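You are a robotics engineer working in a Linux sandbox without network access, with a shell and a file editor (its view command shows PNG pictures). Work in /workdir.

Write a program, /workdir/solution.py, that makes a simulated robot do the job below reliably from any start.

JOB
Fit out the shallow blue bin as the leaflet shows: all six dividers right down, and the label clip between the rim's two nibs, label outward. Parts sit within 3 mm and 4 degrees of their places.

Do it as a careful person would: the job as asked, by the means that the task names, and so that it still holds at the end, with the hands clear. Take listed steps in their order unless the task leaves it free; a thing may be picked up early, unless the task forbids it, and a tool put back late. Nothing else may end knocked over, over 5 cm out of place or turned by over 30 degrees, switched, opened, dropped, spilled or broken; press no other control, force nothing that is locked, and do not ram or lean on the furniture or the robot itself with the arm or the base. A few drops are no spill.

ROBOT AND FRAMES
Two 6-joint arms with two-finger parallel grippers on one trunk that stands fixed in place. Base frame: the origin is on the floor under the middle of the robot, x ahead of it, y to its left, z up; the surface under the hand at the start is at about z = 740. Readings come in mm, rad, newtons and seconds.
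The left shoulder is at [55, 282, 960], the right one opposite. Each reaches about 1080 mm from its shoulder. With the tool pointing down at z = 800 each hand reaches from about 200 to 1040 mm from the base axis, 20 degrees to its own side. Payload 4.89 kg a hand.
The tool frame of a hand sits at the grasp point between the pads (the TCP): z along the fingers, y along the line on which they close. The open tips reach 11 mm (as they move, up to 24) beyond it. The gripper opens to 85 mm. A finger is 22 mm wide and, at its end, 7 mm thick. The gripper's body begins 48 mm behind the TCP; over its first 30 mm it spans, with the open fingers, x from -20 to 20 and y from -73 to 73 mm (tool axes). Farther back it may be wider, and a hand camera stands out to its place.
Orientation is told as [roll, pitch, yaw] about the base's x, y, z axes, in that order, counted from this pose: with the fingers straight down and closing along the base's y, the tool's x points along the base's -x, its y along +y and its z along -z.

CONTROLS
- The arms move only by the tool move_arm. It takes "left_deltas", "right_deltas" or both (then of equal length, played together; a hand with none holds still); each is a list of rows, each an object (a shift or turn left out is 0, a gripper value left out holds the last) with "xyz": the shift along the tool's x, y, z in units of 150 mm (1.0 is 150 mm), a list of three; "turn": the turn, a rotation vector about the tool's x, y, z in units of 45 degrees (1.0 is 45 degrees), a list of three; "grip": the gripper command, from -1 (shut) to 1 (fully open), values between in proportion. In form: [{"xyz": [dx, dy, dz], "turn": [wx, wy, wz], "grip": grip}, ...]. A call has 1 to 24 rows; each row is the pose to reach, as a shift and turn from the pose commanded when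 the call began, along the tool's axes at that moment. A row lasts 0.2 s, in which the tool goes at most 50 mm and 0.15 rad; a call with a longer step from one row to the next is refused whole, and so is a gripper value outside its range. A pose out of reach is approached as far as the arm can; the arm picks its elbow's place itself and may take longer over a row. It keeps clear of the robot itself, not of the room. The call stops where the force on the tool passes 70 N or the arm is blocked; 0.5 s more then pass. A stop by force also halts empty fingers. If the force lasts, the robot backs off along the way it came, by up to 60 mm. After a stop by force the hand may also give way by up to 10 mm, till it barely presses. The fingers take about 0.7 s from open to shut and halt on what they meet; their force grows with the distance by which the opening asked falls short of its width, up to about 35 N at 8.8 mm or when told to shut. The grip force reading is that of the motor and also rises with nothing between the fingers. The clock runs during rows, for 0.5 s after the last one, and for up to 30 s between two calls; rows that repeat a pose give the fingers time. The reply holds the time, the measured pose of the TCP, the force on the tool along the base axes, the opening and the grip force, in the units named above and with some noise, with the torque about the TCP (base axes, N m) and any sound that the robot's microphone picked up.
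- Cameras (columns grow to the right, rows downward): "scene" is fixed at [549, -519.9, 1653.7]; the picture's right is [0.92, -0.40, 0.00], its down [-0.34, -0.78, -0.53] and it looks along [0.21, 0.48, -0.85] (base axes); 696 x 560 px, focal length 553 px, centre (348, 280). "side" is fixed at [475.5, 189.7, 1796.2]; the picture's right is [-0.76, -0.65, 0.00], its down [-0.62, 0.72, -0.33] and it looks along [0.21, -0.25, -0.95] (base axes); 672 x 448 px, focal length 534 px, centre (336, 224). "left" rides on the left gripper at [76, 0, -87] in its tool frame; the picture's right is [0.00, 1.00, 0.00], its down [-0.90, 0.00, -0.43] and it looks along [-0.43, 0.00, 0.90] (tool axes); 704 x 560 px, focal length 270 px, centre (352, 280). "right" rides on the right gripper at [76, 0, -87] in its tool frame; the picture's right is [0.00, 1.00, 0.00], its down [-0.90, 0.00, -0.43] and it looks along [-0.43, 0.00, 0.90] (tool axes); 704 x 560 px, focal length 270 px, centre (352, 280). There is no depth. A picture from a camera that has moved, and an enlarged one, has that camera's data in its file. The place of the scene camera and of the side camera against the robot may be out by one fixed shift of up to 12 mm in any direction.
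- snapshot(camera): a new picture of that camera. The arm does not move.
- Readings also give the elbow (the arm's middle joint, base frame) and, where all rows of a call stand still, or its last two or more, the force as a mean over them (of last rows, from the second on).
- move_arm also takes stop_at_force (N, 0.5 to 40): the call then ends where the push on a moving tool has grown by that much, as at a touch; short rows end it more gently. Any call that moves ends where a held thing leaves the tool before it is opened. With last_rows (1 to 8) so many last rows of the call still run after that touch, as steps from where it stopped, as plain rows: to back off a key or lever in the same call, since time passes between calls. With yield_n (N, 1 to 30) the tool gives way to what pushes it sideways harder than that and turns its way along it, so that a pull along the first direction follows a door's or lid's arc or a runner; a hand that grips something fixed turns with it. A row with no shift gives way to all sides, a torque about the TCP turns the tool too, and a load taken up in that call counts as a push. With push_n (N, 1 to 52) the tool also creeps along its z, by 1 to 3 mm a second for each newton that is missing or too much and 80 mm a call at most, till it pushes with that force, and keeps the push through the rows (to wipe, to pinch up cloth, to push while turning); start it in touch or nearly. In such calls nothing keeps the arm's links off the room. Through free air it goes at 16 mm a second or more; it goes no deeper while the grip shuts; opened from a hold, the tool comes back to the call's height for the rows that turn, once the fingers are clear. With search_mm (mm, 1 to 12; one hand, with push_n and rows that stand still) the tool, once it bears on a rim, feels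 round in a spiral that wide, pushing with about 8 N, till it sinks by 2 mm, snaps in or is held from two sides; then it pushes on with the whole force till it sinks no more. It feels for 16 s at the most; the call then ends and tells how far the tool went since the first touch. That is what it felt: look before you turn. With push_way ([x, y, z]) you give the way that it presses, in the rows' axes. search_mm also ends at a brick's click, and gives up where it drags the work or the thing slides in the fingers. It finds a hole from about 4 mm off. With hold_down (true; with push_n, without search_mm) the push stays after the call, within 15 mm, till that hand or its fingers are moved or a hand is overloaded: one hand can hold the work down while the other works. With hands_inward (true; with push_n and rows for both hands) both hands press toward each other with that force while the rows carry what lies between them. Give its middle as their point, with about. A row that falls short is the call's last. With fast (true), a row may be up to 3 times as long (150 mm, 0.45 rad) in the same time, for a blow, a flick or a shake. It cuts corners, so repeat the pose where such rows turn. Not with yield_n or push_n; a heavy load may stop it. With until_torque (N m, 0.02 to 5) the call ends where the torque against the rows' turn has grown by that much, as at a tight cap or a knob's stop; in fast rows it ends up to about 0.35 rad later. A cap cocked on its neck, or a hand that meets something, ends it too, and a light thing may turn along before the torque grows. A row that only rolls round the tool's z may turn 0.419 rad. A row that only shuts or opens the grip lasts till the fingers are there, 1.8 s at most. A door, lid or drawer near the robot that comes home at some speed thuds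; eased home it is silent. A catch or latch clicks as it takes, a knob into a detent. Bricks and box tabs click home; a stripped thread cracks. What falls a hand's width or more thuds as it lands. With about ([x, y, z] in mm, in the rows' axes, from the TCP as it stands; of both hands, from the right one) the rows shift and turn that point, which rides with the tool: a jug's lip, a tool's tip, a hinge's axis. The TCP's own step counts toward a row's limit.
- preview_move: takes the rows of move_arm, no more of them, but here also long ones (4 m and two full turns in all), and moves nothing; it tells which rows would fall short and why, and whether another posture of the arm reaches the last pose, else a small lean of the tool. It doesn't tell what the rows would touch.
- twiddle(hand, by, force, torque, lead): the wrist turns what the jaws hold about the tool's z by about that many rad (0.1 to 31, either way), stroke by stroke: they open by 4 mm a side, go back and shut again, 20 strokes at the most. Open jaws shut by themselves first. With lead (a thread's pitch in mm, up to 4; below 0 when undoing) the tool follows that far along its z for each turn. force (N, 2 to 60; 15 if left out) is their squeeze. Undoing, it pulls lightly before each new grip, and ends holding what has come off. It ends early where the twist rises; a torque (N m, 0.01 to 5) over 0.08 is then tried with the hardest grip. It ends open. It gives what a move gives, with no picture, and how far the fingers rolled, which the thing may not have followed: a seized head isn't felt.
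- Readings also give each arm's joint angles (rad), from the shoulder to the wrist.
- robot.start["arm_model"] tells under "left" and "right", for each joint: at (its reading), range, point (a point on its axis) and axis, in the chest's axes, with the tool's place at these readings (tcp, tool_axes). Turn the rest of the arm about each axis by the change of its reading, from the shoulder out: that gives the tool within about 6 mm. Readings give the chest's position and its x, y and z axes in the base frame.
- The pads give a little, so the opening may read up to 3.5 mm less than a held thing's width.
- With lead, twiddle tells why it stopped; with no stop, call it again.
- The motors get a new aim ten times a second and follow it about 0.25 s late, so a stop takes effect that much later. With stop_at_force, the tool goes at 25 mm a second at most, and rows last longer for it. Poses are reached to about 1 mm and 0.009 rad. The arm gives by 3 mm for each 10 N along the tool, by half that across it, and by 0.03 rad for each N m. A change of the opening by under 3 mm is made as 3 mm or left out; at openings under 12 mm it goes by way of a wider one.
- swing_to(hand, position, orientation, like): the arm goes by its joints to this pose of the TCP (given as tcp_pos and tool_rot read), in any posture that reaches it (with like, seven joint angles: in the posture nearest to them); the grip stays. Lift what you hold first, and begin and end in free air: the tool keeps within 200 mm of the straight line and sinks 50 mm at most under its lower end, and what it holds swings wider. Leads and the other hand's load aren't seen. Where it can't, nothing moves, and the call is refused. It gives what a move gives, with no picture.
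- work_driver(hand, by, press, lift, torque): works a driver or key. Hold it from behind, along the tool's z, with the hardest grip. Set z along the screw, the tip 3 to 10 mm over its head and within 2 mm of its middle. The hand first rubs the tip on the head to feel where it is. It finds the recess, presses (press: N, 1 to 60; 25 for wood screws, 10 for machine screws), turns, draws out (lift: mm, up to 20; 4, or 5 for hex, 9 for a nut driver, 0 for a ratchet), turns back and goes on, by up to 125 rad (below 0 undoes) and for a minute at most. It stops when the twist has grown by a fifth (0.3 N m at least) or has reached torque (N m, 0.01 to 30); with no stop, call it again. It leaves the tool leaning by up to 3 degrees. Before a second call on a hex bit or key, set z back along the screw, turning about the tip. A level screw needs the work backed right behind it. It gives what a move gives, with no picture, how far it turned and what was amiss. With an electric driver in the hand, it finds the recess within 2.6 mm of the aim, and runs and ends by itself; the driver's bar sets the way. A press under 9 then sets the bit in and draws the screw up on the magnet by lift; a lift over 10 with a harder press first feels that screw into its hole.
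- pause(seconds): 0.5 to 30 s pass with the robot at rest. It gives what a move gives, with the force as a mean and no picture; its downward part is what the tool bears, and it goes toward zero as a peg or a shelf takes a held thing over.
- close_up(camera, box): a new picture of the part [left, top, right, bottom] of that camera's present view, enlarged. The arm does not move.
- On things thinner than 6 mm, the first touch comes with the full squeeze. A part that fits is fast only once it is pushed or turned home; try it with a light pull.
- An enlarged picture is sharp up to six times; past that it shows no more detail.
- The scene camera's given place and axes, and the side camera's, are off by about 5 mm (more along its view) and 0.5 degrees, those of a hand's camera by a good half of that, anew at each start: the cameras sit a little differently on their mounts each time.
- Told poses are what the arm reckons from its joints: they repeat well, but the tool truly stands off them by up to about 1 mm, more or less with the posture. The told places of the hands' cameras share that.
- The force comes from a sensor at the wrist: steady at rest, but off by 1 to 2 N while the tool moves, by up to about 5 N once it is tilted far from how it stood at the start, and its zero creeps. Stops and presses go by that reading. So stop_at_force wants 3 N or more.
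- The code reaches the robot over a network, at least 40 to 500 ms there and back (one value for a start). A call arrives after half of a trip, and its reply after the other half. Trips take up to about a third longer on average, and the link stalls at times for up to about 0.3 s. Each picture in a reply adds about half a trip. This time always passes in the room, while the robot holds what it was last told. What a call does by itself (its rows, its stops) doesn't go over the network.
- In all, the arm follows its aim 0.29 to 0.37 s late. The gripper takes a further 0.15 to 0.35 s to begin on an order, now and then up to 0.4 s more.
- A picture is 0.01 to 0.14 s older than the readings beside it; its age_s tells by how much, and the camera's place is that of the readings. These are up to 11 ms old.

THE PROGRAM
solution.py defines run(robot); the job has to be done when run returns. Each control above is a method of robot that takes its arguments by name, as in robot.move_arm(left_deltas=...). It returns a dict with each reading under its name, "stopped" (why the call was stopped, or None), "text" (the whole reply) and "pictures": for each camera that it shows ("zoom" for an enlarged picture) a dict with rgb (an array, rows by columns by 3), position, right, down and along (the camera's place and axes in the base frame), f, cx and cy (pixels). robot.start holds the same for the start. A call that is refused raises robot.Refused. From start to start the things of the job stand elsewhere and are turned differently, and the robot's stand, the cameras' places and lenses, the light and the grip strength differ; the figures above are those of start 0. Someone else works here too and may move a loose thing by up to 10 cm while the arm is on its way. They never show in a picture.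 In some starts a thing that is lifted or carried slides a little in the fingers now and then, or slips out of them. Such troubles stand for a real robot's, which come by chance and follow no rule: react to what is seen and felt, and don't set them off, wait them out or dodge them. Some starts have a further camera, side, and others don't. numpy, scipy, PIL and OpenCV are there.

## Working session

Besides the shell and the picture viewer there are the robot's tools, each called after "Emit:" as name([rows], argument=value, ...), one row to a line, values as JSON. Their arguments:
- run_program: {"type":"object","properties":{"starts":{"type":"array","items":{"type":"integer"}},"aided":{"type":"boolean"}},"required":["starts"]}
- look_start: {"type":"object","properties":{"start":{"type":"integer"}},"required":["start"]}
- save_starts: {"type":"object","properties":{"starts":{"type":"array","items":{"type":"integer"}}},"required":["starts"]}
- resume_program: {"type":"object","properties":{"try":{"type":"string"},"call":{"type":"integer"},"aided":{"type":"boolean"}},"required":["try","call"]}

Start 0 reads:
t: 0.0
left_tcp_pos: [560.7, 269.5, 1060.8]
left_tool_rot: [0.0, 0.0, 0.002]
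left_wrist_force: [0.0, 0.0, 0.0]
left_wrist_torque: [0.0, 0.0, 0.0]
left_opening: 85.3
left_finger_force: 0.0
left_joint angles: [0.033, 0.051, 0.0, 1.73, 1.782, 1.571, 0.033]
left_elbow: [82.0, 412.1, 1384.0]
right_tcp_pos: [530.6, -296.7, 1101.7]
right_tool_rot: [0.0, 0.0, 0.0]
right_wrist_force: [0.0, 0.0, 0.0]
right_wrist_torque: [0.0, 0.0, 0.0]
right_opening: 85.3
right_finger_force: 0.1
right_joint angles: [-0.023, -0.052, 0.0, 1.726, 1.674, 1.571, -0.023]
right_elbow: [38.1, -412.0, 1383.9]
chest position: [0.0, -0.1, 959.9]
chest axes: [[1.0, 0.0, 0.0], [0.0, 1.0, 0.0], [0.0, 0.0, 1.0]]
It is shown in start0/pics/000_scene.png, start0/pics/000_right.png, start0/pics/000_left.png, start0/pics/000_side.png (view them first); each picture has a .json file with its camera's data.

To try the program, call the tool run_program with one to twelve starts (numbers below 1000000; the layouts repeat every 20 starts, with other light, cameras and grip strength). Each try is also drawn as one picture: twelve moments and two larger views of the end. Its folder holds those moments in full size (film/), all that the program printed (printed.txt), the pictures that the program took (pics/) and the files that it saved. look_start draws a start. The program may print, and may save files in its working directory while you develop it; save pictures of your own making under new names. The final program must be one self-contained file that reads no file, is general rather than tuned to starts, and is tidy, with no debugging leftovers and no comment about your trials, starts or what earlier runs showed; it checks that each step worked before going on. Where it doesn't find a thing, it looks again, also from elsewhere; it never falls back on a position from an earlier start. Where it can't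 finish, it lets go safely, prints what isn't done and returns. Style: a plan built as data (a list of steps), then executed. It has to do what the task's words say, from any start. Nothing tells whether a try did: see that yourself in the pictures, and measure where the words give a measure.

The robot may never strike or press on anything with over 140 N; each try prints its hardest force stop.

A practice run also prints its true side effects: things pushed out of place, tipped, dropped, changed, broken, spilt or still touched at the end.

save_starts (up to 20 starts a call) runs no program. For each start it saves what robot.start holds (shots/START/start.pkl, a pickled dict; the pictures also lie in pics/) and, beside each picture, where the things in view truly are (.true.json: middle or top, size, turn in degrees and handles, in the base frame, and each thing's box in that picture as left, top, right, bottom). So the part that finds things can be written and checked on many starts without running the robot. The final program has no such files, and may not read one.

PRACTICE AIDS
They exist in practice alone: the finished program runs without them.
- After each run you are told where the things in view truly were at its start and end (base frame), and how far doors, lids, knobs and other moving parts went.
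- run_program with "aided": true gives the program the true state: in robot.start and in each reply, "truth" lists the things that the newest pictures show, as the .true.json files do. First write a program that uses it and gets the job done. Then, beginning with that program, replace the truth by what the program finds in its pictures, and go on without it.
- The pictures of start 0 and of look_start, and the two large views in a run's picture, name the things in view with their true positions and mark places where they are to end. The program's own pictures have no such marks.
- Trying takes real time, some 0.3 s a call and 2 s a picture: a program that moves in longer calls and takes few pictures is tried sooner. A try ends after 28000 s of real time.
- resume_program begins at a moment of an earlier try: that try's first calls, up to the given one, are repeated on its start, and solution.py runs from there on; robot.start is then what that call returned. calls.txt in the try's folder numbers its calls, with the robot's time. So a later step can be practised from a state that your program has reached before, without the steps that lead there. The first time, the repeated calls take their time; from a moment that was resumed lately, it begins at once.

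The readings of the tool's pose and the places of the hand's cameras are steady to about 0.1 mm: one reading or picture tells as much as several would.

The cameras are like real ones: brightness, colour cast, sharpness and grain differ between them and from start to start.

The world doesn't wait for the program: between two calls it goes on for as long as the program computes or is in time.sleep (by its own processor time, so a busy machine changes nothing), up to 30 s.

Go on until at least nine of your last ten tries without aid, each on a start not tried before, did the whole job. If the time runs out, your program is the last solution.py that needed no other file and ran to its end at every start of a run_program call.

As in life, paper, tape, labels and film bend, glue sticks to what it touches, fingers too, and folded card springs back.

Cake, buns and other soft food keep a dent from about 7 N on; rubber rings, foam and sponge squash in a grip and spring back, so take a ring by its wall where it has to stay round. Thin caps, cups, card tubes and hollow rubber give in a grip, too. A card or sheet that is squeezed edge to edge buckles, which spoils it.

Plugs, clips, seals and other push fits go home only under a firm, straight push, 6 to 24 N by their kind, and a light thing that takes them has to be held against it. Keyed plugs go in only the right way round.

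```bash
cd /workdir; ls -laR . | head -50; cat start0/pics/*.json
```

```text
.:
total 16
drwxr-xr-x  4 agent agent 4096 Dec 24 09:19 .
drwxr-xr-x 22 root  root  4096 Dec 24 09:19 ..
drwxr-xr-x  2 agent agent 4096 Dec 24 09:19 pics
drwxr-xr-x  3 agent agent 4096 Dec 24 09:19 start0

./pics:
total 8
drwxr-xr-x 2 agent agent 4096 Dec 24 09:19 .
drwxr-xr-x 4 agent agent 4096 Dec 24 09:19 ..

./start0:
total 12
drwxr-xr-x 3 agent agent 4096 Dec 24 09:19 .
drwxr-xr-x 4 agent agent 4096 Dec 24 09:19 ..
drwxr-xr-x 2 agent agent 4096 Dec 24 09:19 pics

./start0/pics:
total 1976
drwxr-xr-x 2 agent agent   4096 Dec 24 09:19 .
drwxr-xr-x 3 agent agent   4096 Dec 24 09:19 ..
-rw-r--r-- 1 agent agent    195 Jan  1  1970 000_left.json
-rw-r--r-- 1 agent agent 573876 Jan  1  1970 000_left.png
-rw-r--r-- 1 agent agent    196 Jan  1  1970 000_right.json
-rw-r--r-- 1 agent agent 453066 Jan  1  1970 000_right.png
-rw-r--r-- 1 agent agent    196 Jan  1  1970 000_scene.json
-rw-r--r-- 1 agent agent 516075 Jan  1  1970 000_scene.png
-rw-r--r-- 1 agent agent    197 Jan  1  1970 000_side.json
-rw-r--r-- 1 agent agent 450125 Jan  1  1970 000_side.png
{"position": [483.9, 270.1, 1147.8], "right": [-0.0001, 1.0, -0.0003], "down": [0.9026, 0.0002, 0.4307], "along": [0.4307, -0.0003, -0.9026], "f": 270.3, "cx": 352.0, "cy": 280.0, "age_s": 0.037}{"position": [453.1, -296.6, 1188.6], "right": [0.0008, 1.0, -0.0002], "down": [0.9028, -0.0006, 0.4301], "along": [0.4301, -0.0005, -0.9028], "f": 270.3, "cx": 352.0, "cy": 280.0, "age_s": 0.038}{"position": [549.0, -519.9, 1653.7], "right": [0.9151, -0.4032, 0.0], "down": [-0.3429, -0.7783, -0.526], "along": [0.2121, 0.4814, -0.8505], "f": 553.4, "cx": 348.0, "cy": 280.0, "age_s": 0.049}{"position": [475.5, 189.7, 1796.2], "right": [-0.7585, -0.6517, 0.0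], "down": [-0.6161, 0.7171, -0.3258], "along": [0.2123, -0.2472, -0.9454], "f": 534.1, "cx": 336.0, "cy": 224.0, "age_s": 0.046}
```

View /workdir/start0/pics/000_scene.png

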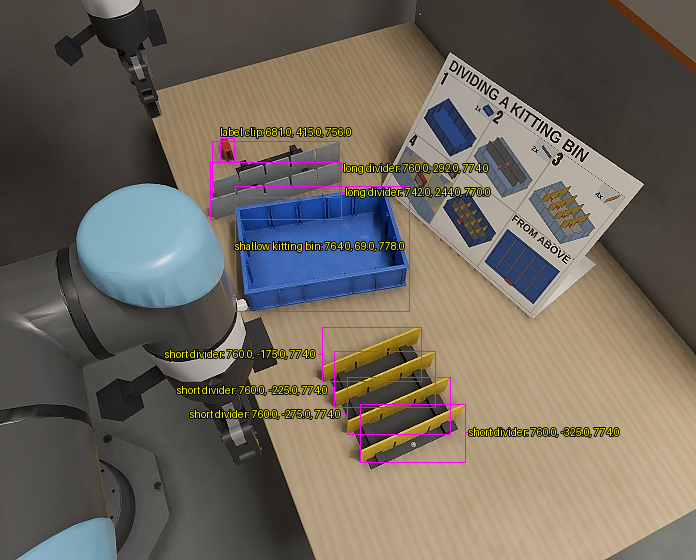

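View /workdir/start0/pics/000_right.png

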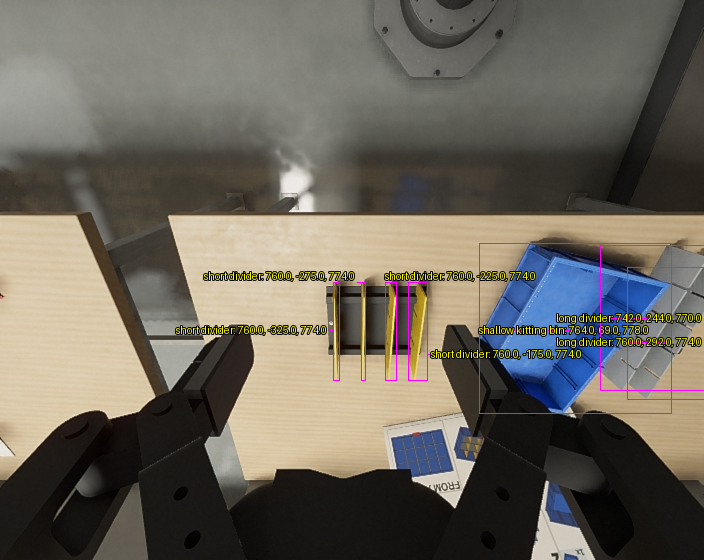

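View /workdir/start0/pics/000_left.png

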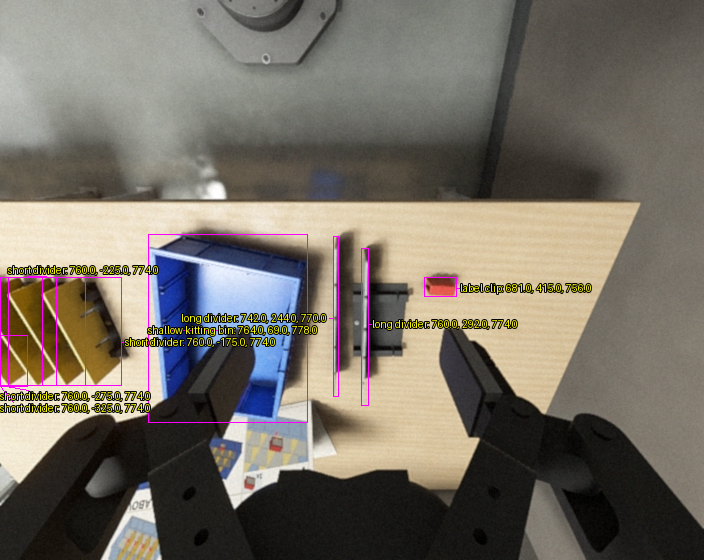

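View /workdir/start0/pics/000_side.png

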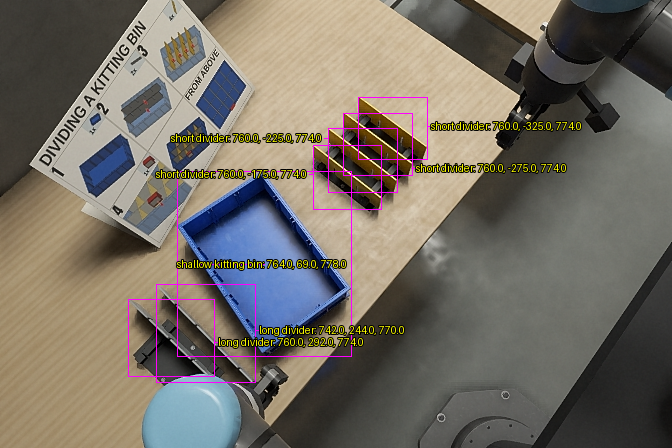

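Emit:
save_starts(starts=[0,1,2,3,4,5,6,7,8,9,10,11,12,13,14,15,16,17,18,19])

```text
shots/0: start.pkl, pics/000_scene.true.json, pics/000_right.true.json, pics/000_left.true.json, pics/000_side.true.json
shots/1: start.pkl, pics/000_scene.true.json, pics/000_right.true.json, pics/000_left.true.json, pics/000_side.true.json
shots/2: start.pkl, pics/000_scene.true.json, pics/000_right.true.json, pics/000_left.true.json, pics/000_side.true.json
shots/3: start.pkl, pics/000_scene.true.json, pics/000_right.true.json, pics/000_left.true.json, pics/000_side.true.json
shots/4: start.pkl, pics/000_scene.true.json, pics/000_right.true.json, pics/000_left.true.json, pics/000_side.true.json
shots/5: start.pkl, pics/000_scene.true.json, pics/000_right.true.json, pics/000_left.true.json, pics/000_side.true.json
shots/6: start.pkl, pics/000_scene.true.json, pics/000_right.true.json, pics/000_left.true.json, pics/000_side.true.json
shots/7: start.pkl, pics/000_scene.true.json, pics/000_right.true.json, pics/000_left.true.json, pics/000_side.true.json
shots/8: start.pkl, pics/000_scene.true.json, pics/000_right.true.json, pics/000_left.true.json, pics/000_side.true.json
shots/9: start.pkl, pics/000_scene.true.json, pics/000_right.true.json, pics/000_left.true.json, pics/000_side.true.json
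shots/10: start.pkl, pics/000_scene.true.json, pics/000_right.true.json, pics/000_left.true.json, pics/000_side.true.json
shots/11: start.pkl, pics/000_scene.true.json, pics/000_right.true.json, pics/000_left.true.json, pics/000_side.true.json
shots/12: start.pkl, pics/000_scene.true.json, pics/000_right.true.json, pics/000_left.true.json, pics/000_side.true.json
shots/13: start.pkl, pics/000_scene.true.json, pics/000_right.true.json, pics/000_left.true.json, pics/000_side.true.json
shots/14: start.pkl, pics/000_scene.true.json, pics/000_right.true.json, pics/000_left.true.json, pics/000_side.true.json
shots/15: start.pkl, pics/000_scene.true.json, pics/000_right.true.json, pics/000_left.true.json, pics/000_side.true.json
shots/16: start.pkl, pics/000_scene.true.json, pics/000_right.true.json, pics/000_left.true.json, pics/000_side.true.json
shots/17: start.pkl, pics/000_scene.true.json, pics/000_right.true.json, pics/000_left.true.json, pics/000_side.true.json
shots/18: start.pkl, pics/000_scene.true.json, pics/000_right.true.json, pics/000_left.true.json, pics/000_side.true.json
shots/19: start.pkl, pics/000_scene.true.json, pics/000_right.true.json, pics/000_left.true.json, pics/000_side.true.json
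```

```bash
cd /workdir; ls shots shots/0 shots/0/pics; cat shots/0/pics/*scene*.true.json; nproc; free -g; python3 -c "import cv2,scipy,numpy;print(cv2.__version__,scipy.__version__,numpy.__version__)"; pip list 2>/dev/null
```

```text
shots:
0
1
10
11
12
13
14
15
16
17
18
19
2
3
4
5
6
7
8
9

shots/0:
pics
start.pkl

shots/0/pics:
000_left.json
000_left.png
000_left.true.json
000_right.json
000_right.png
000_right.true.json
000_scene.json
000_scene.png
000_scene.true.json
000_side.json
000_side.png
000_side.true.json
{"time_s": 0.0, "things": [{"name": "shallow kitting bin", "centre": [764.0, 69.0, 778.0], "size": [300.0, 200.0, 77.0], "yaw": 167.0, "tilt": 0, "foot_top_z": [740.0, 817.0], "box": [235, 186, 409, 311]}, {"name": "long divider", "centre": [742.0, 244.0, 770.0], "size": [282.0, 3.0, 60.0], "yaw": -2.0, "tilt": 0, "foot_top_z": [740.0, 800.0], "box": [210, 162, 341, 219]}, {"name": "long divider", "centre": [760.0, 292.0, 774.0], "size": [282.0, 3.0, 60.0], "yaw": 0.0, "tilt": 0, "foot_top_z": [744.0, 804.0], "box": [212, 141, 339, 197]}, {"name": "short divider", "centre": [760.0, -175.0, 774.0], "size": [182.0, 3.0, 60.0], "yaw": 0.0, "tilt": 0, "foot_top_z": [744.0, 804.0], "box": [322, 327, 421, 381]}, {"name": "short divider", "centre": [760.0, -225.0, 774.0], "size": [182.0, 3.0, 60.0], "yaw": 0.0, "tilt": 0, "foot_top_z": [744.0, 804.0], "box": [334, 351, 435, 407]}, {"name": "short divider", "centre": [760.0, -275.0, 774.0], "size": [182.0, 3.0, 60.0], "yaw": 0.0, "tilt": 0, "foot_top_z": [744.0, 804.0], "box": [347, 377, 450, 434]}, {"name": "short divider", "centre": [760.0, -325.0, 774.0], "size": [182.0, 3.0, 60.0], "yaw": 0.0, "tilt": 0, "foot_top_z": [744.0, 804.0], "box": [360, 404, 465, 462]}, {"name": "label clip", "centre": [681.0, 415.0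, 756.0], "size": [40.0, 17.0, 33.0], "yaw": 86.0, "tilt": 0, "foot_top_z": [740.0, 773.0], "box": [220, 138, 234, 162]}]}2
               total        used        free      shared  buff/cache   available
Mem:               3           0           3           0           0           3
Swap:              0           0           0
4.12.0 1.16.1 2.3.5
```

```bash
cd /workdir; cat > /tmp/a.py <<'E'
import json,glob,pickle
for s in range(20):
    d=pickle.load(open(f'shots/{s}/start.pkl','rb'))
    seen={}
    for f in glob.glob(f'shots/{s}/pics/*.true.json'):
        for t in json.load(open(f))['things']:
            seen[(t['name'],tuple(t['centre']))]=t
    print('==',s,d['left_tcp_pos'],d['right_tcp_pos'],d.get('chest position'), d['pictures']['scene']['position'], list(d['pictures']))
    for k,t in sorted(seen.items()):
        print('   ',t['name'],t['centre'],t['size'],t['yaw'],t['tilt'],t['foot_top_z'],{a:b for a,b in t.items() if a not in('name','centre','size','yaw','tilt','foot_top_z','box')})
print({k:v for k,v in d.items() if k!='pictures'})
E
python3 /tmp/a.py
```

```text
== 0 [560.7, 269.5, 1060.8] [530.6, -296.7, 1101.7] [0.0, -0.1, 959.9] [ 549.  -519.9 1653.7] ['scene', 'right', 'left', 'side']
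    label clip [681.0, 415.0, 756.0] [40.0, 17.0, 33.0] 86.0 0 [740.0, 773.0] {}
    long divider [742.0, 244.0, 770.0] [282.0, 3.0, 60.0] -2.0 0 [740.0, 800.0] {}
    long divider [760.0, 292.0, 774.0] [282.0, 3.0, 60.0] 0.0 0 [744.0, 804.0] {}
    shallow kitting bin [764.0, 69.0, 778.0] [300.0, 200.0, 77.0] 167.0 0 [740.0, 817.0] {}
    short divider [760.0, -325.0, 774.0] [182.0, 3.0, 60.0] 0.0 0 [744.0, 804.0] {}
    short divider [760.0, -275.0, 774.0] [182.0, 3.0, 60.0] 0.0 0 [744.0, 804.0] {}
    short divider [760.0, -225.0, 774.0] [182.0, 3.0, 60.0] 0.0 0 [744.0, 804.0] {}
    short divider [760.0, -175.0, 774.0] [182.0, 3.0, 60.0] 0.0 0 [744.0, 804.0] {}
== 1 [659.2, 366.4, 1029.5] [586.3, -232.8, 1059.3] [0.0, -0.1, 960.1] [ 657.6 -690.6 1368.7] ['scene', 'right', 'left', 'side']
    label clip [697.0, 408.0, 756.0] [40.0, 17.0, 33.0] 158.0 0 [740.0, 773.0] {}
    long divider [860.0, 342.0, 774.0] [282.0, 3.0, 60.0] 0.0 0 [744.0, 804.0] {}
    long divider [888.0, 426.0, 770.0] [282.0, 3.0, 60.0] -6.0 0 [740.0, 800.0] {}
    shallow kitting bin [855.0, 113.0, 778.0] [300.0, 200.0, 77.0] 25.0 0 [740.0, 817.0] {}
    short divider [860.0, -275.0, 774.0] [182.0, 3.0, 60.0] 0.0 0 [744.0, 804.0] {}
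    short divider [860.0, -225.0, 774.0] [182.0, 3.0, 60.0] 0.0 0 [744.0, 804.0] {}
    short divider [860.0, -175.0, 774.0] [182.0, 3.0, 60.0] 0.0 0 [744.0, 804.0] {}
    short divider [860.0, -125.0, 774.0] [182.0, 3.0, 60.0] 0.0 0 [744.0, 804.0] {}
== 2 [595.6, 262.5, 1072.0] [655.0, -368.2, 996.7] [-0.0, -0.1, 959.9] [ 632.9 -487.7 1629.2] ['scene', 'right', 'left', 'side']
    label clip [791.0, 471.0, 756.0] [40.0, 17.0, 33.0] 43.0 0 [740.0, 773.0] {}
    long divider [808.0, 382.0, 770.0] [282.0, 3.0, 60.0] 14.0 0 [740.0, 800.0] {}
    long divider [837.0, 255.0, 765.0] [282.0, 3.0, 60.0] 0.0 36 [740.0, 790.0] {}
    shallow kitting bin [880.0, 67.0, 778.0] [300.0, 200.0, 77.0] -45.0 0 [740.0, 817.0] {}
    short divider [860.0, -325.0, 774.0] [182.0, 3.0, 60.0] 0.0 0 [744.0, 804.0] {}
    short divider [860.0, -275.0, 774.0] [182.0, 3.0, 60.0] 0.0 0 [744.0, 804.0] {}
    short divider [860.0, -225.0, 774.0] [182.0, 3.0, 60.0] 0.0 0 [744.0, 804.0] {}
    short divider [860.0, -175.0, 774.0] [182.0, 3.0, 60.0] 0.0 0 [744.0, 804.0] {}
== 3 [532.8, 175.2, 1041.2] [549.1, -250.7, 1079.8] [0.0, -0.1, 960.1] [ 889.  -809.9 1433.7] ['scene', 'right', 'left', 'side']
    label clip [825.0, 385.0, 756.0] [40.0, 17.0, 33.0] 151.0 0 [740.0, 773.0] {}
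    long divider [799.0, 179.0, 770.0] [282.0, 3.0, 60.0] -1.0 0 [740.0, 800.0] {}
    long divider [810.0, 298.0, 774.0] [282.0, 3.0, 60.0] 0.0 0 [744.0, 804.0] {}
    shallow kitting bin [834.0, 37.0, 778.0] [300.0, 200.0, 77.0] -2.0 0 [740.0, 817.0] {}
    short divider [810.0, -375.0, 774.0] [182.0, 3.0, 60.0] 0.0 0 [744.0, 804.0] {}
    short divider [810.0, -325.0, 774.0] [182.0, 3.0, 60.0] 0.0 0 [744.0, 804.0] {}
    short divider [810.0, -275.0, 774.0] [182.0, 3.0, 60.0] 0.0 0 [744.0, 804.0] {}
    short divider [810.0, -225.0, 774.0] [182.0, 3.0, 60.0] 0.0 0 [744.0, 804.0] {}
== 4 [566.6, 313.9, 1025.5] [583.3, -183.3, 1025.6] [-0.1, -0.1, 959.9] [ 601.5 -629.3 1966. ] ['scene', 'right', 'left', 'side']
    label clip [740.0, 607.0, 756.0] [40.0, 17.0, 33.0] -77.0 0 [740.0, 773.0] {}
    long divider [830.0, 429.0, 770.0] [282.0, 3.0, 60.0] 10.0 0 [740.0, 800.0] {}
    long divider [882.0, 285.0, 770.0] [282.0, 3.0, 60.0] 9.0 0 [740.0, 800.0] {}
    shallow kitting bin [908.0, 114.0, 778.0] [300.0, 200.0, 77.0] -179.0 0 [740.0, 817.0] {}
    short divider [860.0, -275.0, 774.0] [182.0, 3.0, 60.0] 0.0 0 [744.0, 804.0] {}
    short divider [860.0, -225.0, 774.0] [182.0, 3.0, 60.0] 0.0 0 [744.0, 804.0] {}
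    short divider [860.0, -175.0, 774.0] [182.0, 3.0, 60.0] 0.0 0 [744.0, 804.0] {}
    short divider [860.0, -125.0, 774.0] [182.0, 3.0, 60.0] 0.0 0 [744.0, 804.0] {}
== 5 [542.1, 142.4, 1022.4] [561.5, -290.5, 1072.5] [-0.1, -0.0, 960.1] [ 690.1 -717.  1527.4] ['scene', 'right', 'left', 'side']
    label clip [779.0, 424.0, 756.0] [40.0, 17.0, 33.0] -5.0 0 [740.0, 773.0] {}
    long divider [803.0, 333.0, 770.0] [282.0, 3.0, 60.0] 3.0 0 [740.0, 800.0] {}
    long divider [810.0, 242.0, 774.0] [282.0, 3.0, 60.0] 0.0 0 [744.0, 804.0] {}
    shallow kitting bin [750.0, 25.0, 778.0] [300.0, 200.0, 77.0] -81.0 0 [740.0, 817.0] {}
    short divider [810.0, -375.0, 774.0] [182.0, 3.0, 60.0] 0.0 0 [744.0, 804.0] {}
    short divider [810.0, -325.0, 774.0] [182.0, 3.0, 60.0] 0.0 0 [744.0, 804.0] {}
    short divider [810.0, -275.0, 774.0] [182.0, 3.0, 60.0] 0.0 0 [744.0, 804.0] {}
    short divider [810.0, -225.0, 774.0] [182.0, 3.0, 60.0] 0.0 0 [744.0, 804.0] {}
== 6 [610.9, 258.6, 994.8] [552.7, -265.8, 1050.6] [0.1, -0.0, 960.2] [ 592.9 -526.1 1556.5] ['scene', 'right', 'left', 'side']
    label clip [827.0, 485.0, 756.0] [40.0, 17.0, 33.0] -81.0 0 [740.0, 773.0] {}
    long divider [860.0, 398.0, 774.0] [282.0, 3.0, 60.0] 0.0 0 [744.0, 804.0] {}
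    long divider [928.0, 286.0, 741.0] [282.0, 3.0, 60.0] 18.0 90 [740.0, 743.0] {}
    shallow kitting bin [873.0, 84.0, 778.0] [300.0, 200.0, 77.0] -143.0 0 [740.0, 817.0] {}
    short divider [860.0, -275.0, 774.0] [182.0, 3.0, 60.0] 0.0 0 [744.0, 804.0] {}
    short divider [860.0, -225.0, 774.0] [182.0, 3.0, 60.0] 0.0 0 [744.0, 804.0] {}
    short divider [860.0, -175.0, 774.0] [182.0, 3.0, 60.0] 0.0 0 [744.0, 804.0] {}
    short divider [860.0, -125.0, 774.0] [182.0, 3.0, 60.0] 0.0 0 [744.0, 804.0] {}
== 7 [695.7, 252.6, 1024.3] [495.1, -264.2, 1099.2] [-0.0, 0.0, 959.9] [1262.9  -16.7 1629.3] ['scene', 'right', 'left', 'side']
    label clip [598.0, 463.0, 756.0] [40.0, 17.0, 33.0] -21.0 0 [740.0, 773.0] {}
    leaflet [1013.0, 102.0, 873.0] [420.0, 193.0, 265.0] -89.0 0 [740.0, 1005.0] {}
    long divider [742.0, 234.0, 770.0] [282.0, 3.0, 60.0] 2.0 0 [740.0, 800.0] {}
    long divider [788.0, 378.0, 770.0] [282.0, 3.0, 60.0] -5.0 0 [740.0, 800.0] {}
    shallow kitting bin [702.0, 75.0, 778.0] [300.0, 200.0, 77.0] 12.0 0 [740.0, 817.0] {}
    short divider [710.0, -325.0, 774.0] [182.0, 3.0, 60.0] 0.0 0 [744.0, 804.0] {}
    short divider [710.0, -275.0, 774.0] [182.0, 3.0, 60.0] 0.0 0 [744.0, 804.0] {}
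    short divider [710.0, -225.0, 774.0] [182.0, 3.0, 60.0] 0.0 0 [744.0, 804.0] {}
    short divider [710.0, -175.0, 774.0] [182.0, 3.0, 60.0] 0.0 0 [744.0, 804.0] {}
== 8 [623.5, 106.1, 1000.0] [645.8, -374.1, 1058.4] [0.0, 0.2, 960.1] [1199.7  -21.5 1562.8] ['scene', 'right', 'left', 'side']
    label clip [525.0, 181.0, 756.0] [40.0, 17.0, 33.0] -18.0 0 [740.0, 773.0] {}
    leaflet [958.0, -160.0, 873.0] [420.0, 193.0, 265.0] -93.0 0 [740.0, 1005.0] {}
    long divider [674.0, 270.0, 770.0] [282.0, 3.0, 60.0] 0.0 0 [740.0, 800.0] {}
    long divider [739.0, 170.0, 770.0] [282.0, 3.0, 60.0] 10.0 0 [740.0, 800.0] {}
    shallow kitting bin [642.0, -40.0, 778.0] [300.0, 200.0, 77.0] -27.0 0 [740.0, 817.0] {}
    short divider [660.0, -425.0, 774.0] [182.0, 3.0, 60.0] 0.0 0 [744.0, 804.0] {}
    short divider [660.0, -375.0, 774.0] [182.0, 3.0, 60.0] 0.0 0 [744.0, 804.0] {}
    short divider [660.0, -325.0, 774.0] [182.0, 3.0, 60.0] 0.0 0 [744.0, 804.0] {}
    short divider [660.0, -275.0, 774.0] [182.0, 3.0, 60.0] 0.0 0 [744.0, 804.0] {}
== 9 [534.7, 168.3, 1060.7] [638.9, -304.7, 1079.3] [0.2, 0.2, 960.0] [ 491.1  624.2 1488. ] ['scene', 'right', 'left', 'side']
    label clip [551.0, 296.0, 756.0] [40.0, 17.0, 33.0] 99.0 0 [740.0, 773.0] {}
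    long divider [710.0, 348.0, 774.0] [282.0, 3.0, 60.0] 0.0 0 [744.0, 804.0] {}
    long divider [712.0, 246.0, 770.0] [282.0, 3.0, 60.0] 1.0 0 [740.0, 800.0] {}
    shallow kitting bin [708.0, 66.0, 778.0] [300.0, 200.0, 77.0] -18.0 0 [740.0, 817.0] {}
    short divider [710.0, -325.0, 774.0] [182.0, 3.0, 60.0] 0.0 0 [744.0, 804.0] {}
    short divider [710.0, -275.0, 774.0] [182.0, 3.0, 60.0] 0.0 0 [744.0, 804.0] {}
    short divider [710.0, -225.0, 774.0] [182.0, 3.0, 60.0] 0.0 0 [744.0, 804.0] {}
    short divider [710.0, -175.0, 774.0] [182.0, 3.0, 60.0] 0.0 0 [744.0, 804.0] {}
== 10 [548.5, 114.6, 1048.4] [561.2, -272.6, 1062.6] [-0.0, -0.1, 960.0] [ 466.2  501.  1607.3] ['scene', 'right', 'left', 'side']
    label clip [732.0, 364.0, 756.0] [40.0, 17.0, 33.0] -145.0 0 [740.0, 773.0] {}
    long divider [760.0, 298.0, 774.0] [282.0, 3.0, 60.0] 0.0 0 [744.0, 804.0] {}
    long divider [773.0, 219.0, 770.0] [282.0, 3.0, 60.0] 0.0 0 [740.0, 800.0] {}
    shallow kitting bin [808.0, 21.0, 778.0] [300.0, 200.0, 77.0] 115.0 0 [740.0, 817.0] {}
    short divider [760.0, -375.0, 774.0] [182.0, 3.0, 60.0] 0.0 0 [744.0, 804.0] {}
    short divider [760.0, -325.0, 774.0] [182.0, 3.0, 60.0] 0.0 0 [744.0, 804.0] {}
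    short divider [760.0, -275.0, 774.0] [182.0, 3.0, 60.0] 0.0 0 [744.0, 804.0] {}
    short divider [760.0, -225.0, 774.0] [182.0, 3.0, 60.0] 0.0 0 [744.0, 804.0] {}
== 11 [711.6, 368.6, 1018.5] [536.8, -161.8, 1081.5] [-0.1, -0.2, 960.0] [ 621.1 -472.3 1531.3] ['scene', 'right', 'left', 'side']
    label clip [877.0, 581.0, 756.0] [40.0, 17.0, 33.0] -180.0 0 [740.0, 773.0] {}
    long divider [796.0, 482.0, 770.0] [282.0, 3.0, 60.0] -8.0 0 [740.0, 800.0] {}
    long divider [810.0, 392.0, 774.0] [282.0, 3.0, 60.0] 0.0 0 [744.0, 804.0] {}
    shallow kitting bin [847.0, 144.0, 778.0] [300.0, 200.0, 77.0] 121.0 0 [740.0, 817.0] {}
    short divider [810.0, -225.0, 774.0] [182.0, 3.0, 60.0] 0.0 0 [744.0, 804.0] {}
    short divider [810.0, -175.0, 774.0] [182.0, 3.0, 60.0] 0.0 0 [744.0, 804.0] {}
    short divider [810.0, -125.0, 774.0] [182.0, 3.0, 60.0] 0.0 0 [744.0, 804.0] {}
    short divider [810.0, -75.0, 774.0] [182.0, 3.0, 60.0] 0.0 0 [744.0, 804.0] {}
== 12 [553.6, 232.3, 1085.2] [641.0, -248.2, 1081.0] [0.0, 0.1, 960.0] [ 635.1  667.6 1637.2] ['scene', 'right', 'left', 'side']
    label clip [812.0, 547.0, 756.0] [40.0, 17.0, 33.0] -48.0 0 [740.0, 773.0] {}
    long divider [841.0, 294.0, 770.0] [282.0, 3.0, 60.0] -1.0 0 [740.0, 800.0] {}
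    long divider [860.0, 398.0, 774.0] [282.0, 3.0, 60.0] 0.0 0 [744.0, 804.0] {}
    shallow kitting bin [892.0, 115.0, 778.0] [300.0, 200.0, 77.0] -96.0 0 [740.0, 817.0] {}
    short divider [860.0, -275.0, 774.0] [182.0, 3.0, 60.0] 0.0 0 [744.0, 804.0] {}
    short divider [860.0, -225.0, 774.0] [182.0, 3.0, 60.0] 0.0 0 [744.0, 804.0] {}
    short divider [860.0, -175.0, 774.0] [182.0, 3.0, 60.0] 0.0 0 [744.0, 804.0] {}
    short divider [860.0, -125.0, 774.0] [182.0, 3.0, 60.0] 0.0 0 [744.0, 804.0] {}
== 13 [539.1, 153.1, 1032.8] [551.8, -335.8, 1064.7] [0.2, -0.1, 960.0] [ 705.4 -758.3 1504. ] ['scene', 'right', 'left', 'side']
    label clip [805.0, 464.0, 756.0] [40.0, 17.0, 33.0] -111.0 0 [740.0, 773.0] {}
    long divider [814.0, 212.0, 770.0] [282.0, 3.0, 60.0] 4.0 0 [740.0, 800.0] {}
    long divider [926.0, 325.0, 770.0] [282.0, 3.0, 60.0] -13.0 0 [740.0, 800.0] {}
    shallow kitting bin [815.0, 34.0, 778.0] [300.0, 200.0, 77.0] 162.0 0 [740.0, 817.0] {}
    short divider [810.0, -375.0, 774.0] [182.0, 3.0, 60.0] 0.0 0 [744.0, 804.0] {}
    short divider [810.0, -325.0, 774.0] [182.0, 3.0, 60.0] 0.0 0 [744.0, 804.0] {}
    short divider [810.0, -275.0, 774.0] [182.0, 3.0, 60.0] 0.0 0 [744.0, 804.0] {}
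    short divider [810.0, -225.0, 774.0] [182.0, 3.0, 60.0] 0.0 0 [744.0, 804.0] {}
== 14 [575.8, 187.1, 1039.6] [694.0, -368.4, 1016.3] [0.2, 0.1, 960.0] [1335.8 -174.2 1617.4] ['scene', 'right', 'left', 'side']
    label clip [672.0, 316.0, 756.0] [40.0, 17.0, 33.0] 84.0 0 [740.0, 773.0] {}
    long divider [747.0, 170.0, 770.0] [282.0, 3.0, 60.0] 1.0 0 [740.0, 800.0] {}
    long divider [766.0, 248.0, 774.0] [282.0, 3.0, 60.0] 0.0 0 [744.0, 804.0] {}
    shallow kitting bin [713.0, -23.0, 778.0] [300.0, 200.0, 77.0] 106.0 0 [740.0, 817.0] {}
    short divider [760.0, -425.0, 774.0] [182.0, 3.0, 60.0] 0.0 0 [744.0, 804.0] {}
    short divider [760.0, -375.0, 774.0] [182.0, 3.0, 60.0] 0.0 0 [744.0, 804.0] {}
    short divider [760.0, -325.0, 774.0] [182.0, 3.0, 60.0] 0.0 0 [744.0, 804.0] {}
    short divider [760.0, -275.0, 774.0] [182.0, 3.0, 60.0] 0.0 0 [744.0, 804.0] {}
== 15 [569.0, 354.7, 1040.4] [559.7, -212.8, 1006.1] [-0.1, 0.0, 960.0] [ 932.1 -834.2 1583.9] ['scene', 'right', 'left', 'side']
    label clip [558.0, 521.0, 756.0] [40.0, 17.0, 33.0] 27.0 0 [740.0, 773.0] {}
    long divider [631.0, 356.0, 770.0] [282.0, 3.0, 60.0] -7.0 0 [740.0, 800.0] {}
    long divider [660.0, 392.0, 774.0] [282.0, 3.0, 60.0] 0.0 0 [744.0, 804.0] {}
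    shallow kitting bin [656.0, 122.0, 778.0] [300.0, 200.0, 77.0] 46.0 0 [740.0, 817.0] {}
    short divider [660.0, -225.0, 774.0] [182.0, 3.0, 60.0] 0.0 0 [744.0, 804.0] {}
    short divider [660.0, -175.0, 774.0] [182.0, 3.0, 60.0] 0.0 0 [744.0, 804.0] {}
    short divider [660.0, -125.0, 774.0] [182.0, 3.0, 60.0] 0.0 0 [744.0, 804.0] {}
    short divider [660.0, -75.0, 774.0] [182.0, 3.0, 60.0] 0.0 0 [744.0, 804.0] {}
== 16 [578.9, 222.7, 1098.7] [572.4, -270.2, 1014.6] [0.1, -0.1, 960.2] [ 559.7  739.2 1615.9] ['scene', 'right', 'left', 'side']
    label clip [741.0, 564.0, 756.0] [40.0, 17.0, 33.0] 91.0 0 [740.0, 773.0] {}
    long divider [759.0, 484.0, 770.0] [282.0, 3.0, 60.0] 15.0 0 [740.0, 800.0] {}
    long divider [879.0, 329.0, 770.0] [282.0, 3.0, 60.0] 3.0 0 [740.0, 800.0] {}
    shallow kitting bin [803.0, 130.0, 778.0] [300.0, 200.0, 77.0] -78.0 0 [740.0, 817.0] {}
    short divider [810.0, -225.0, 774.0] [182.0, 3.0, 60.0] 0.0 0 [744.0, 804.0] {}
    short divider [810.0, -175.0, 774.0] [182.0, 3.0, 60.0] 0.0 0 [744.0, 804.0] {}
    short divider [810.0, -125.0, 774.0] [182.0, 3.0, 60.0] 0.0 0 [744.0, 804.0] {}
    short divider [810.0, -75.0, 774.0] [182.0, 3.0, 60.0] 0.0 0 [744.0, 804.0] {}
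== 17 [658.8, 161.7, 1026.5] [669.3, -336.3, 1029.1] [0.1, 0.2, 959.9] [1337.9  543.4 1416.9] ['scene', 'right', 'left', 'side']
    label clip [796.0, 396.0, 756.0] [40.0, 17.0, 33.0] -73.0 0 [740.0, 773.0] {}
    long divider [810.0, 242.0, 774.0] [282.0, 3.0, 60.0] 0.0 0 [744.0, 804.0] {}
    long divider [810.0, 298.0, 774.0] [282.0, 3.0, 60.0] 0.0 0 [744.0, 804.0] {}
    shallow kitting bin [825.0, 32.0, 778.0] [300.0, 200.0, 77.0] 80.0 0 [740.0, 817.0] {}
    short divider [810.0, -375.0, 774.0] [182.0, 3.0, 60.0] 0.0 0 [744.0, 804.0] {}
    short divider [810.0, -325.0, 774.0] [182.0, 3.0, 60.0] 0.0 0 [744.0, 804.0] {}
    short divider [810.0, -275.0, 774.0] [182.0, 3.0, 60.0] 0.0 0 [744.0, 804.0] {}
    short divider [810.0, -225.0, 774.0] [182.0, 3.0, 60.0] 0.0 0 [744.0, 804.0] {}
== 18 [629.3, 194.9, 1035.7] [475.0, -371.9, 1023.3] [-0.1, 0.0, 960.1] [ 440.8 -603.1 1549.6] ['scene', 'right', 'left', 'side']
    label clip [794.0, 356.0, 756.0] [40.0, 17.0, 33.0] 114.0 0 [740.0, 773.0] {}
    long divider [674.0, 145.0, 770.0] [282.0, 3.0, 60.0] -1.0 0 [740.0, 800.0] {}
    long divider [710.0, 192.0, 774.0] [282.0, 3.0, 60.0] 0.0 0 [744.0, 804.0] {}
    shallow kitting bin [734.0, -77.0, 778.0] [300.0, 200.0, 77.0] 89.0 0 [740.0, 817.0] {}
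    short divider [710.0, -425.0, 774.0] [182.0, 3.0, 60.0] 0.0 0 [744.0, 804.0] {}
    short divider [710.0, -375.0, 774.0] [182.0, 3.0, 60.0] 0.0 0 [744.0, 804.0] {}
    short divider [710.0, -325.0, 774.0] [182.0, 3.0, 60.0] 0.0 0 [744.0, 804.0] {}
    short divider [710.0, -275.0, 774.0] [182.0, 3.0, 60.0] 0.0 0 [744.0, 804.0] {}
== 19 [600.6, 330.5, 1063.2] [534.0, -171.8, 1034.2] [-0.0, 0.1, 960.1] [ 536.7 -657.5 1410.4] ['scene', 'right', 'left', 'side']
    label clip [697.0, 541.0, 756.0] [40.0, 17.0, 33.0] -155.0 0 [740.0, 773.0] {}
    long divider [660.0, 342.0, 774.0] [282.0, 3.0, 60.0] 0.0 0 [744.0, 804.0] {}
    long divider [698.0, 435.0, 770.0] [282.0, 3.0, 60.0] -5.0 0 [740.0, 800.0] {}
    shallow kitting bin [691.0, 118.0, 778.0] [300.0, 200.0, 77.0] -138.0 0 [740.0, 817.0] {}
    short divider [660.0, -275.0, 774.0] [182.0, 3.0, 60.0] 0.0 0 [744.0, 804.0] {}
    short divider [660.0, -225.0, 774.0] [182.0, 3.0, 60.0] 0.0 0 [744.0, 804.0] {}
    short divider [660.0, -175.0, 774.0] [182.0, 3.0, 60.0] 0.0 0 [744.0, 804.0] {}
    short divider [660.0, -125.0, 774.0] [182.0, 3.0, 60.0] 0.0 0 [744.0, 804.0] {}
{'stopped': None, 'text': 't: 0.0\nleft_tcp_pos: [600.6, 330.5, 1063.2]\nleft_tool_rot: [0.0, -0.001, 0.0]\nleft_wrist_force: [0.0, 0.0, 0.0]\nleft_wrist_torque: [0.0, 0.0, 0.0]\nleft_opening: 85.3\nleft_finger_force: 0.0\nleft_joint angles: [-0.084, 0.11, 0.0, 1.66, 1.772, 1.571, -0.084]\nleft_elbow: [107.1, 417.0, 1381.9]\nright_tcp_pos: [534.0, -171.8, 1034.2]\nright_tool_rot: [0.0, -0.002, 0.0]\nright_wrist_force: [0.0, 0.0, 0.0]\nright_wrist_torque: [0.0, 0.0, 0.0]\nright_opening: 85.3\nright_finger_force: 0.1\nright_joint angles: [0.23, 0.096, 0.0, 1.751, 1.848, 1.571, 0.23]\nright_elbow: [98.1, -404.2, 1383.0]\nchest position: [-0.0, 0.1, 960.1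]\nchest axes: [[1.0, -0.0002, 0.0], [0.0002, 1.0, 0.0], [0.0, 0.0, 1.0]]', 't': 0.0, 'left_tcp_pos': [600.6, 330.5, 1063.2], 'left_tool_rot': [0.0, -0.001, 0.0], 'left_wrist_force': [0.0, 0.0, 0.0], 'left_wrist_torque': [0.0, 0.0, 0.0], 'left_opening': 85.3, 'left_finger_force': 0.0, 'left_joint angles': [-0.084, 0.11, 0.0, 1.66, 1.772, 1.571, -0.084], 'left_elbow': [107.1, 417.0, 1381.9], 'right_tcp_pos': [534.0, -171.8, 1034.2], 'right_tool_rot': [0.0, -0.002, 0.0], 'right_wrist_force': [0.0, 0.0, 0.0], 'right_wrist_torque': [0.0, 0.0, 0.0], 'right_opening': 85.3, 'right_finger_force': 0.1, 'right_joint angles': [0.23, 0.096, 0.0, 1.751, 1.848, 1.571, 0.23], 'right_elbow': [98.1, -404.2, 1383.0], 'chest position': [-0.0, 0.1, 960.1], 'chest axes': [[1.0, -0.0002, 0.0], [0.0002, 1.0, 0.0], [0.0, 0.0, 1.0]], 'arm_model': {'left': {'at': [-0.08325, 0.10996, 0.0, 1.65946, 1.77099, 1.57097, -0.08325], 'range': [[-2.96706, 2.96706], [-1.65806, 1.95477], [0.0, 0.0], [0.03491, 2.86234], [-1.15192, 4.76475], [-2.96706, 2.96706], [-3.05433, 3.05433]], 'point': [[60.0, 420.0, 0.0], [71.5, 282.5, 0.0], [71.5, 282.5, 0.0], [107.1, 416.9, 422.4], [490.0, 448.8, 345.1], [500.6, 322.3, 345.1], [600.4, 330.6, 245.2]], 'axis': [[0.0, 0.0, -1.0], [-0.0831, 0.9965, 0.0], [0.0, 0.0, 0.0], [-0.0831, 0.9965, 0.0], [0.0831, -0.9965, 0.0], [0.9965, 0.0831, 0.0016], [-0.0016, -0.0002, 1.0]], 'slides': [False, False, False, False, False, False, False], 'tcp': [600.6, 330.6, 103.2], 'tool_axes': [[-1.0, 0.0001, -0.0016], [0.0001, 1.0, 0.0002], [0.0016, 0.0002, -1.0]]}, 'right': {'at': [0.22951, 0.09564, 0.0, 1.75144, 1.84813, 1.5708, 0.23003], 'range': [[-2.96706, 2.96706], [-1.65806, 1.95477], [0.0, 0.0], [0.03491, 2.86234], [-1.15192, 4.76475], [-2.96706, 2.96706], [-3.05433, 3.05433]], 'point':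 [[60.0, -420.0, 0.0], [28.6, -285.6, 0.0], [28.6, -285.6, 0.0], [98.0, -403.9, 423.1], [465.2, -318.1, 316.1], [436.3, -194.5, 316.1], [533.8, -171.7, 216.2]], 'axis': [[0.0, 0.0, 1.0], [-0.2275, 0.9738, 0.0], [0.0, 0.0, 0.0], [-0.2275, 0.9738, 0.0], [0.2275, -0.9738, 0.0], [-0.9738, -0.2275, -0.001], [0.001, 0.0003, -1.0]], 'slides': [False, False, False, False, False, False, False], 'tcp': [533.9, -171.7, 74.2], 'tool_axes': [[-1.0, 0.0005, -0.001], [0.0005, 1.0, 0.0003], [0.001, 0.0003, -1.0]]}}}
```

```bash
cd /workdir; mkdir -p view; cat > /tmp/m.py <<'E'
from PIL import Image
for k in range(4):
    W=Image.new('RGB',(696*3,560*2))
    for i in range(6):
        s=k*6+i
        if s<20:
            W.paste(Image.open(f'shots/{s}/pics/000_scene.png'),(696*(i%3),560*(i//3)))
    W.save(f'view/scenes{k}.png')
E
python3 /tmp/m.py
```

```text
(no output)
```

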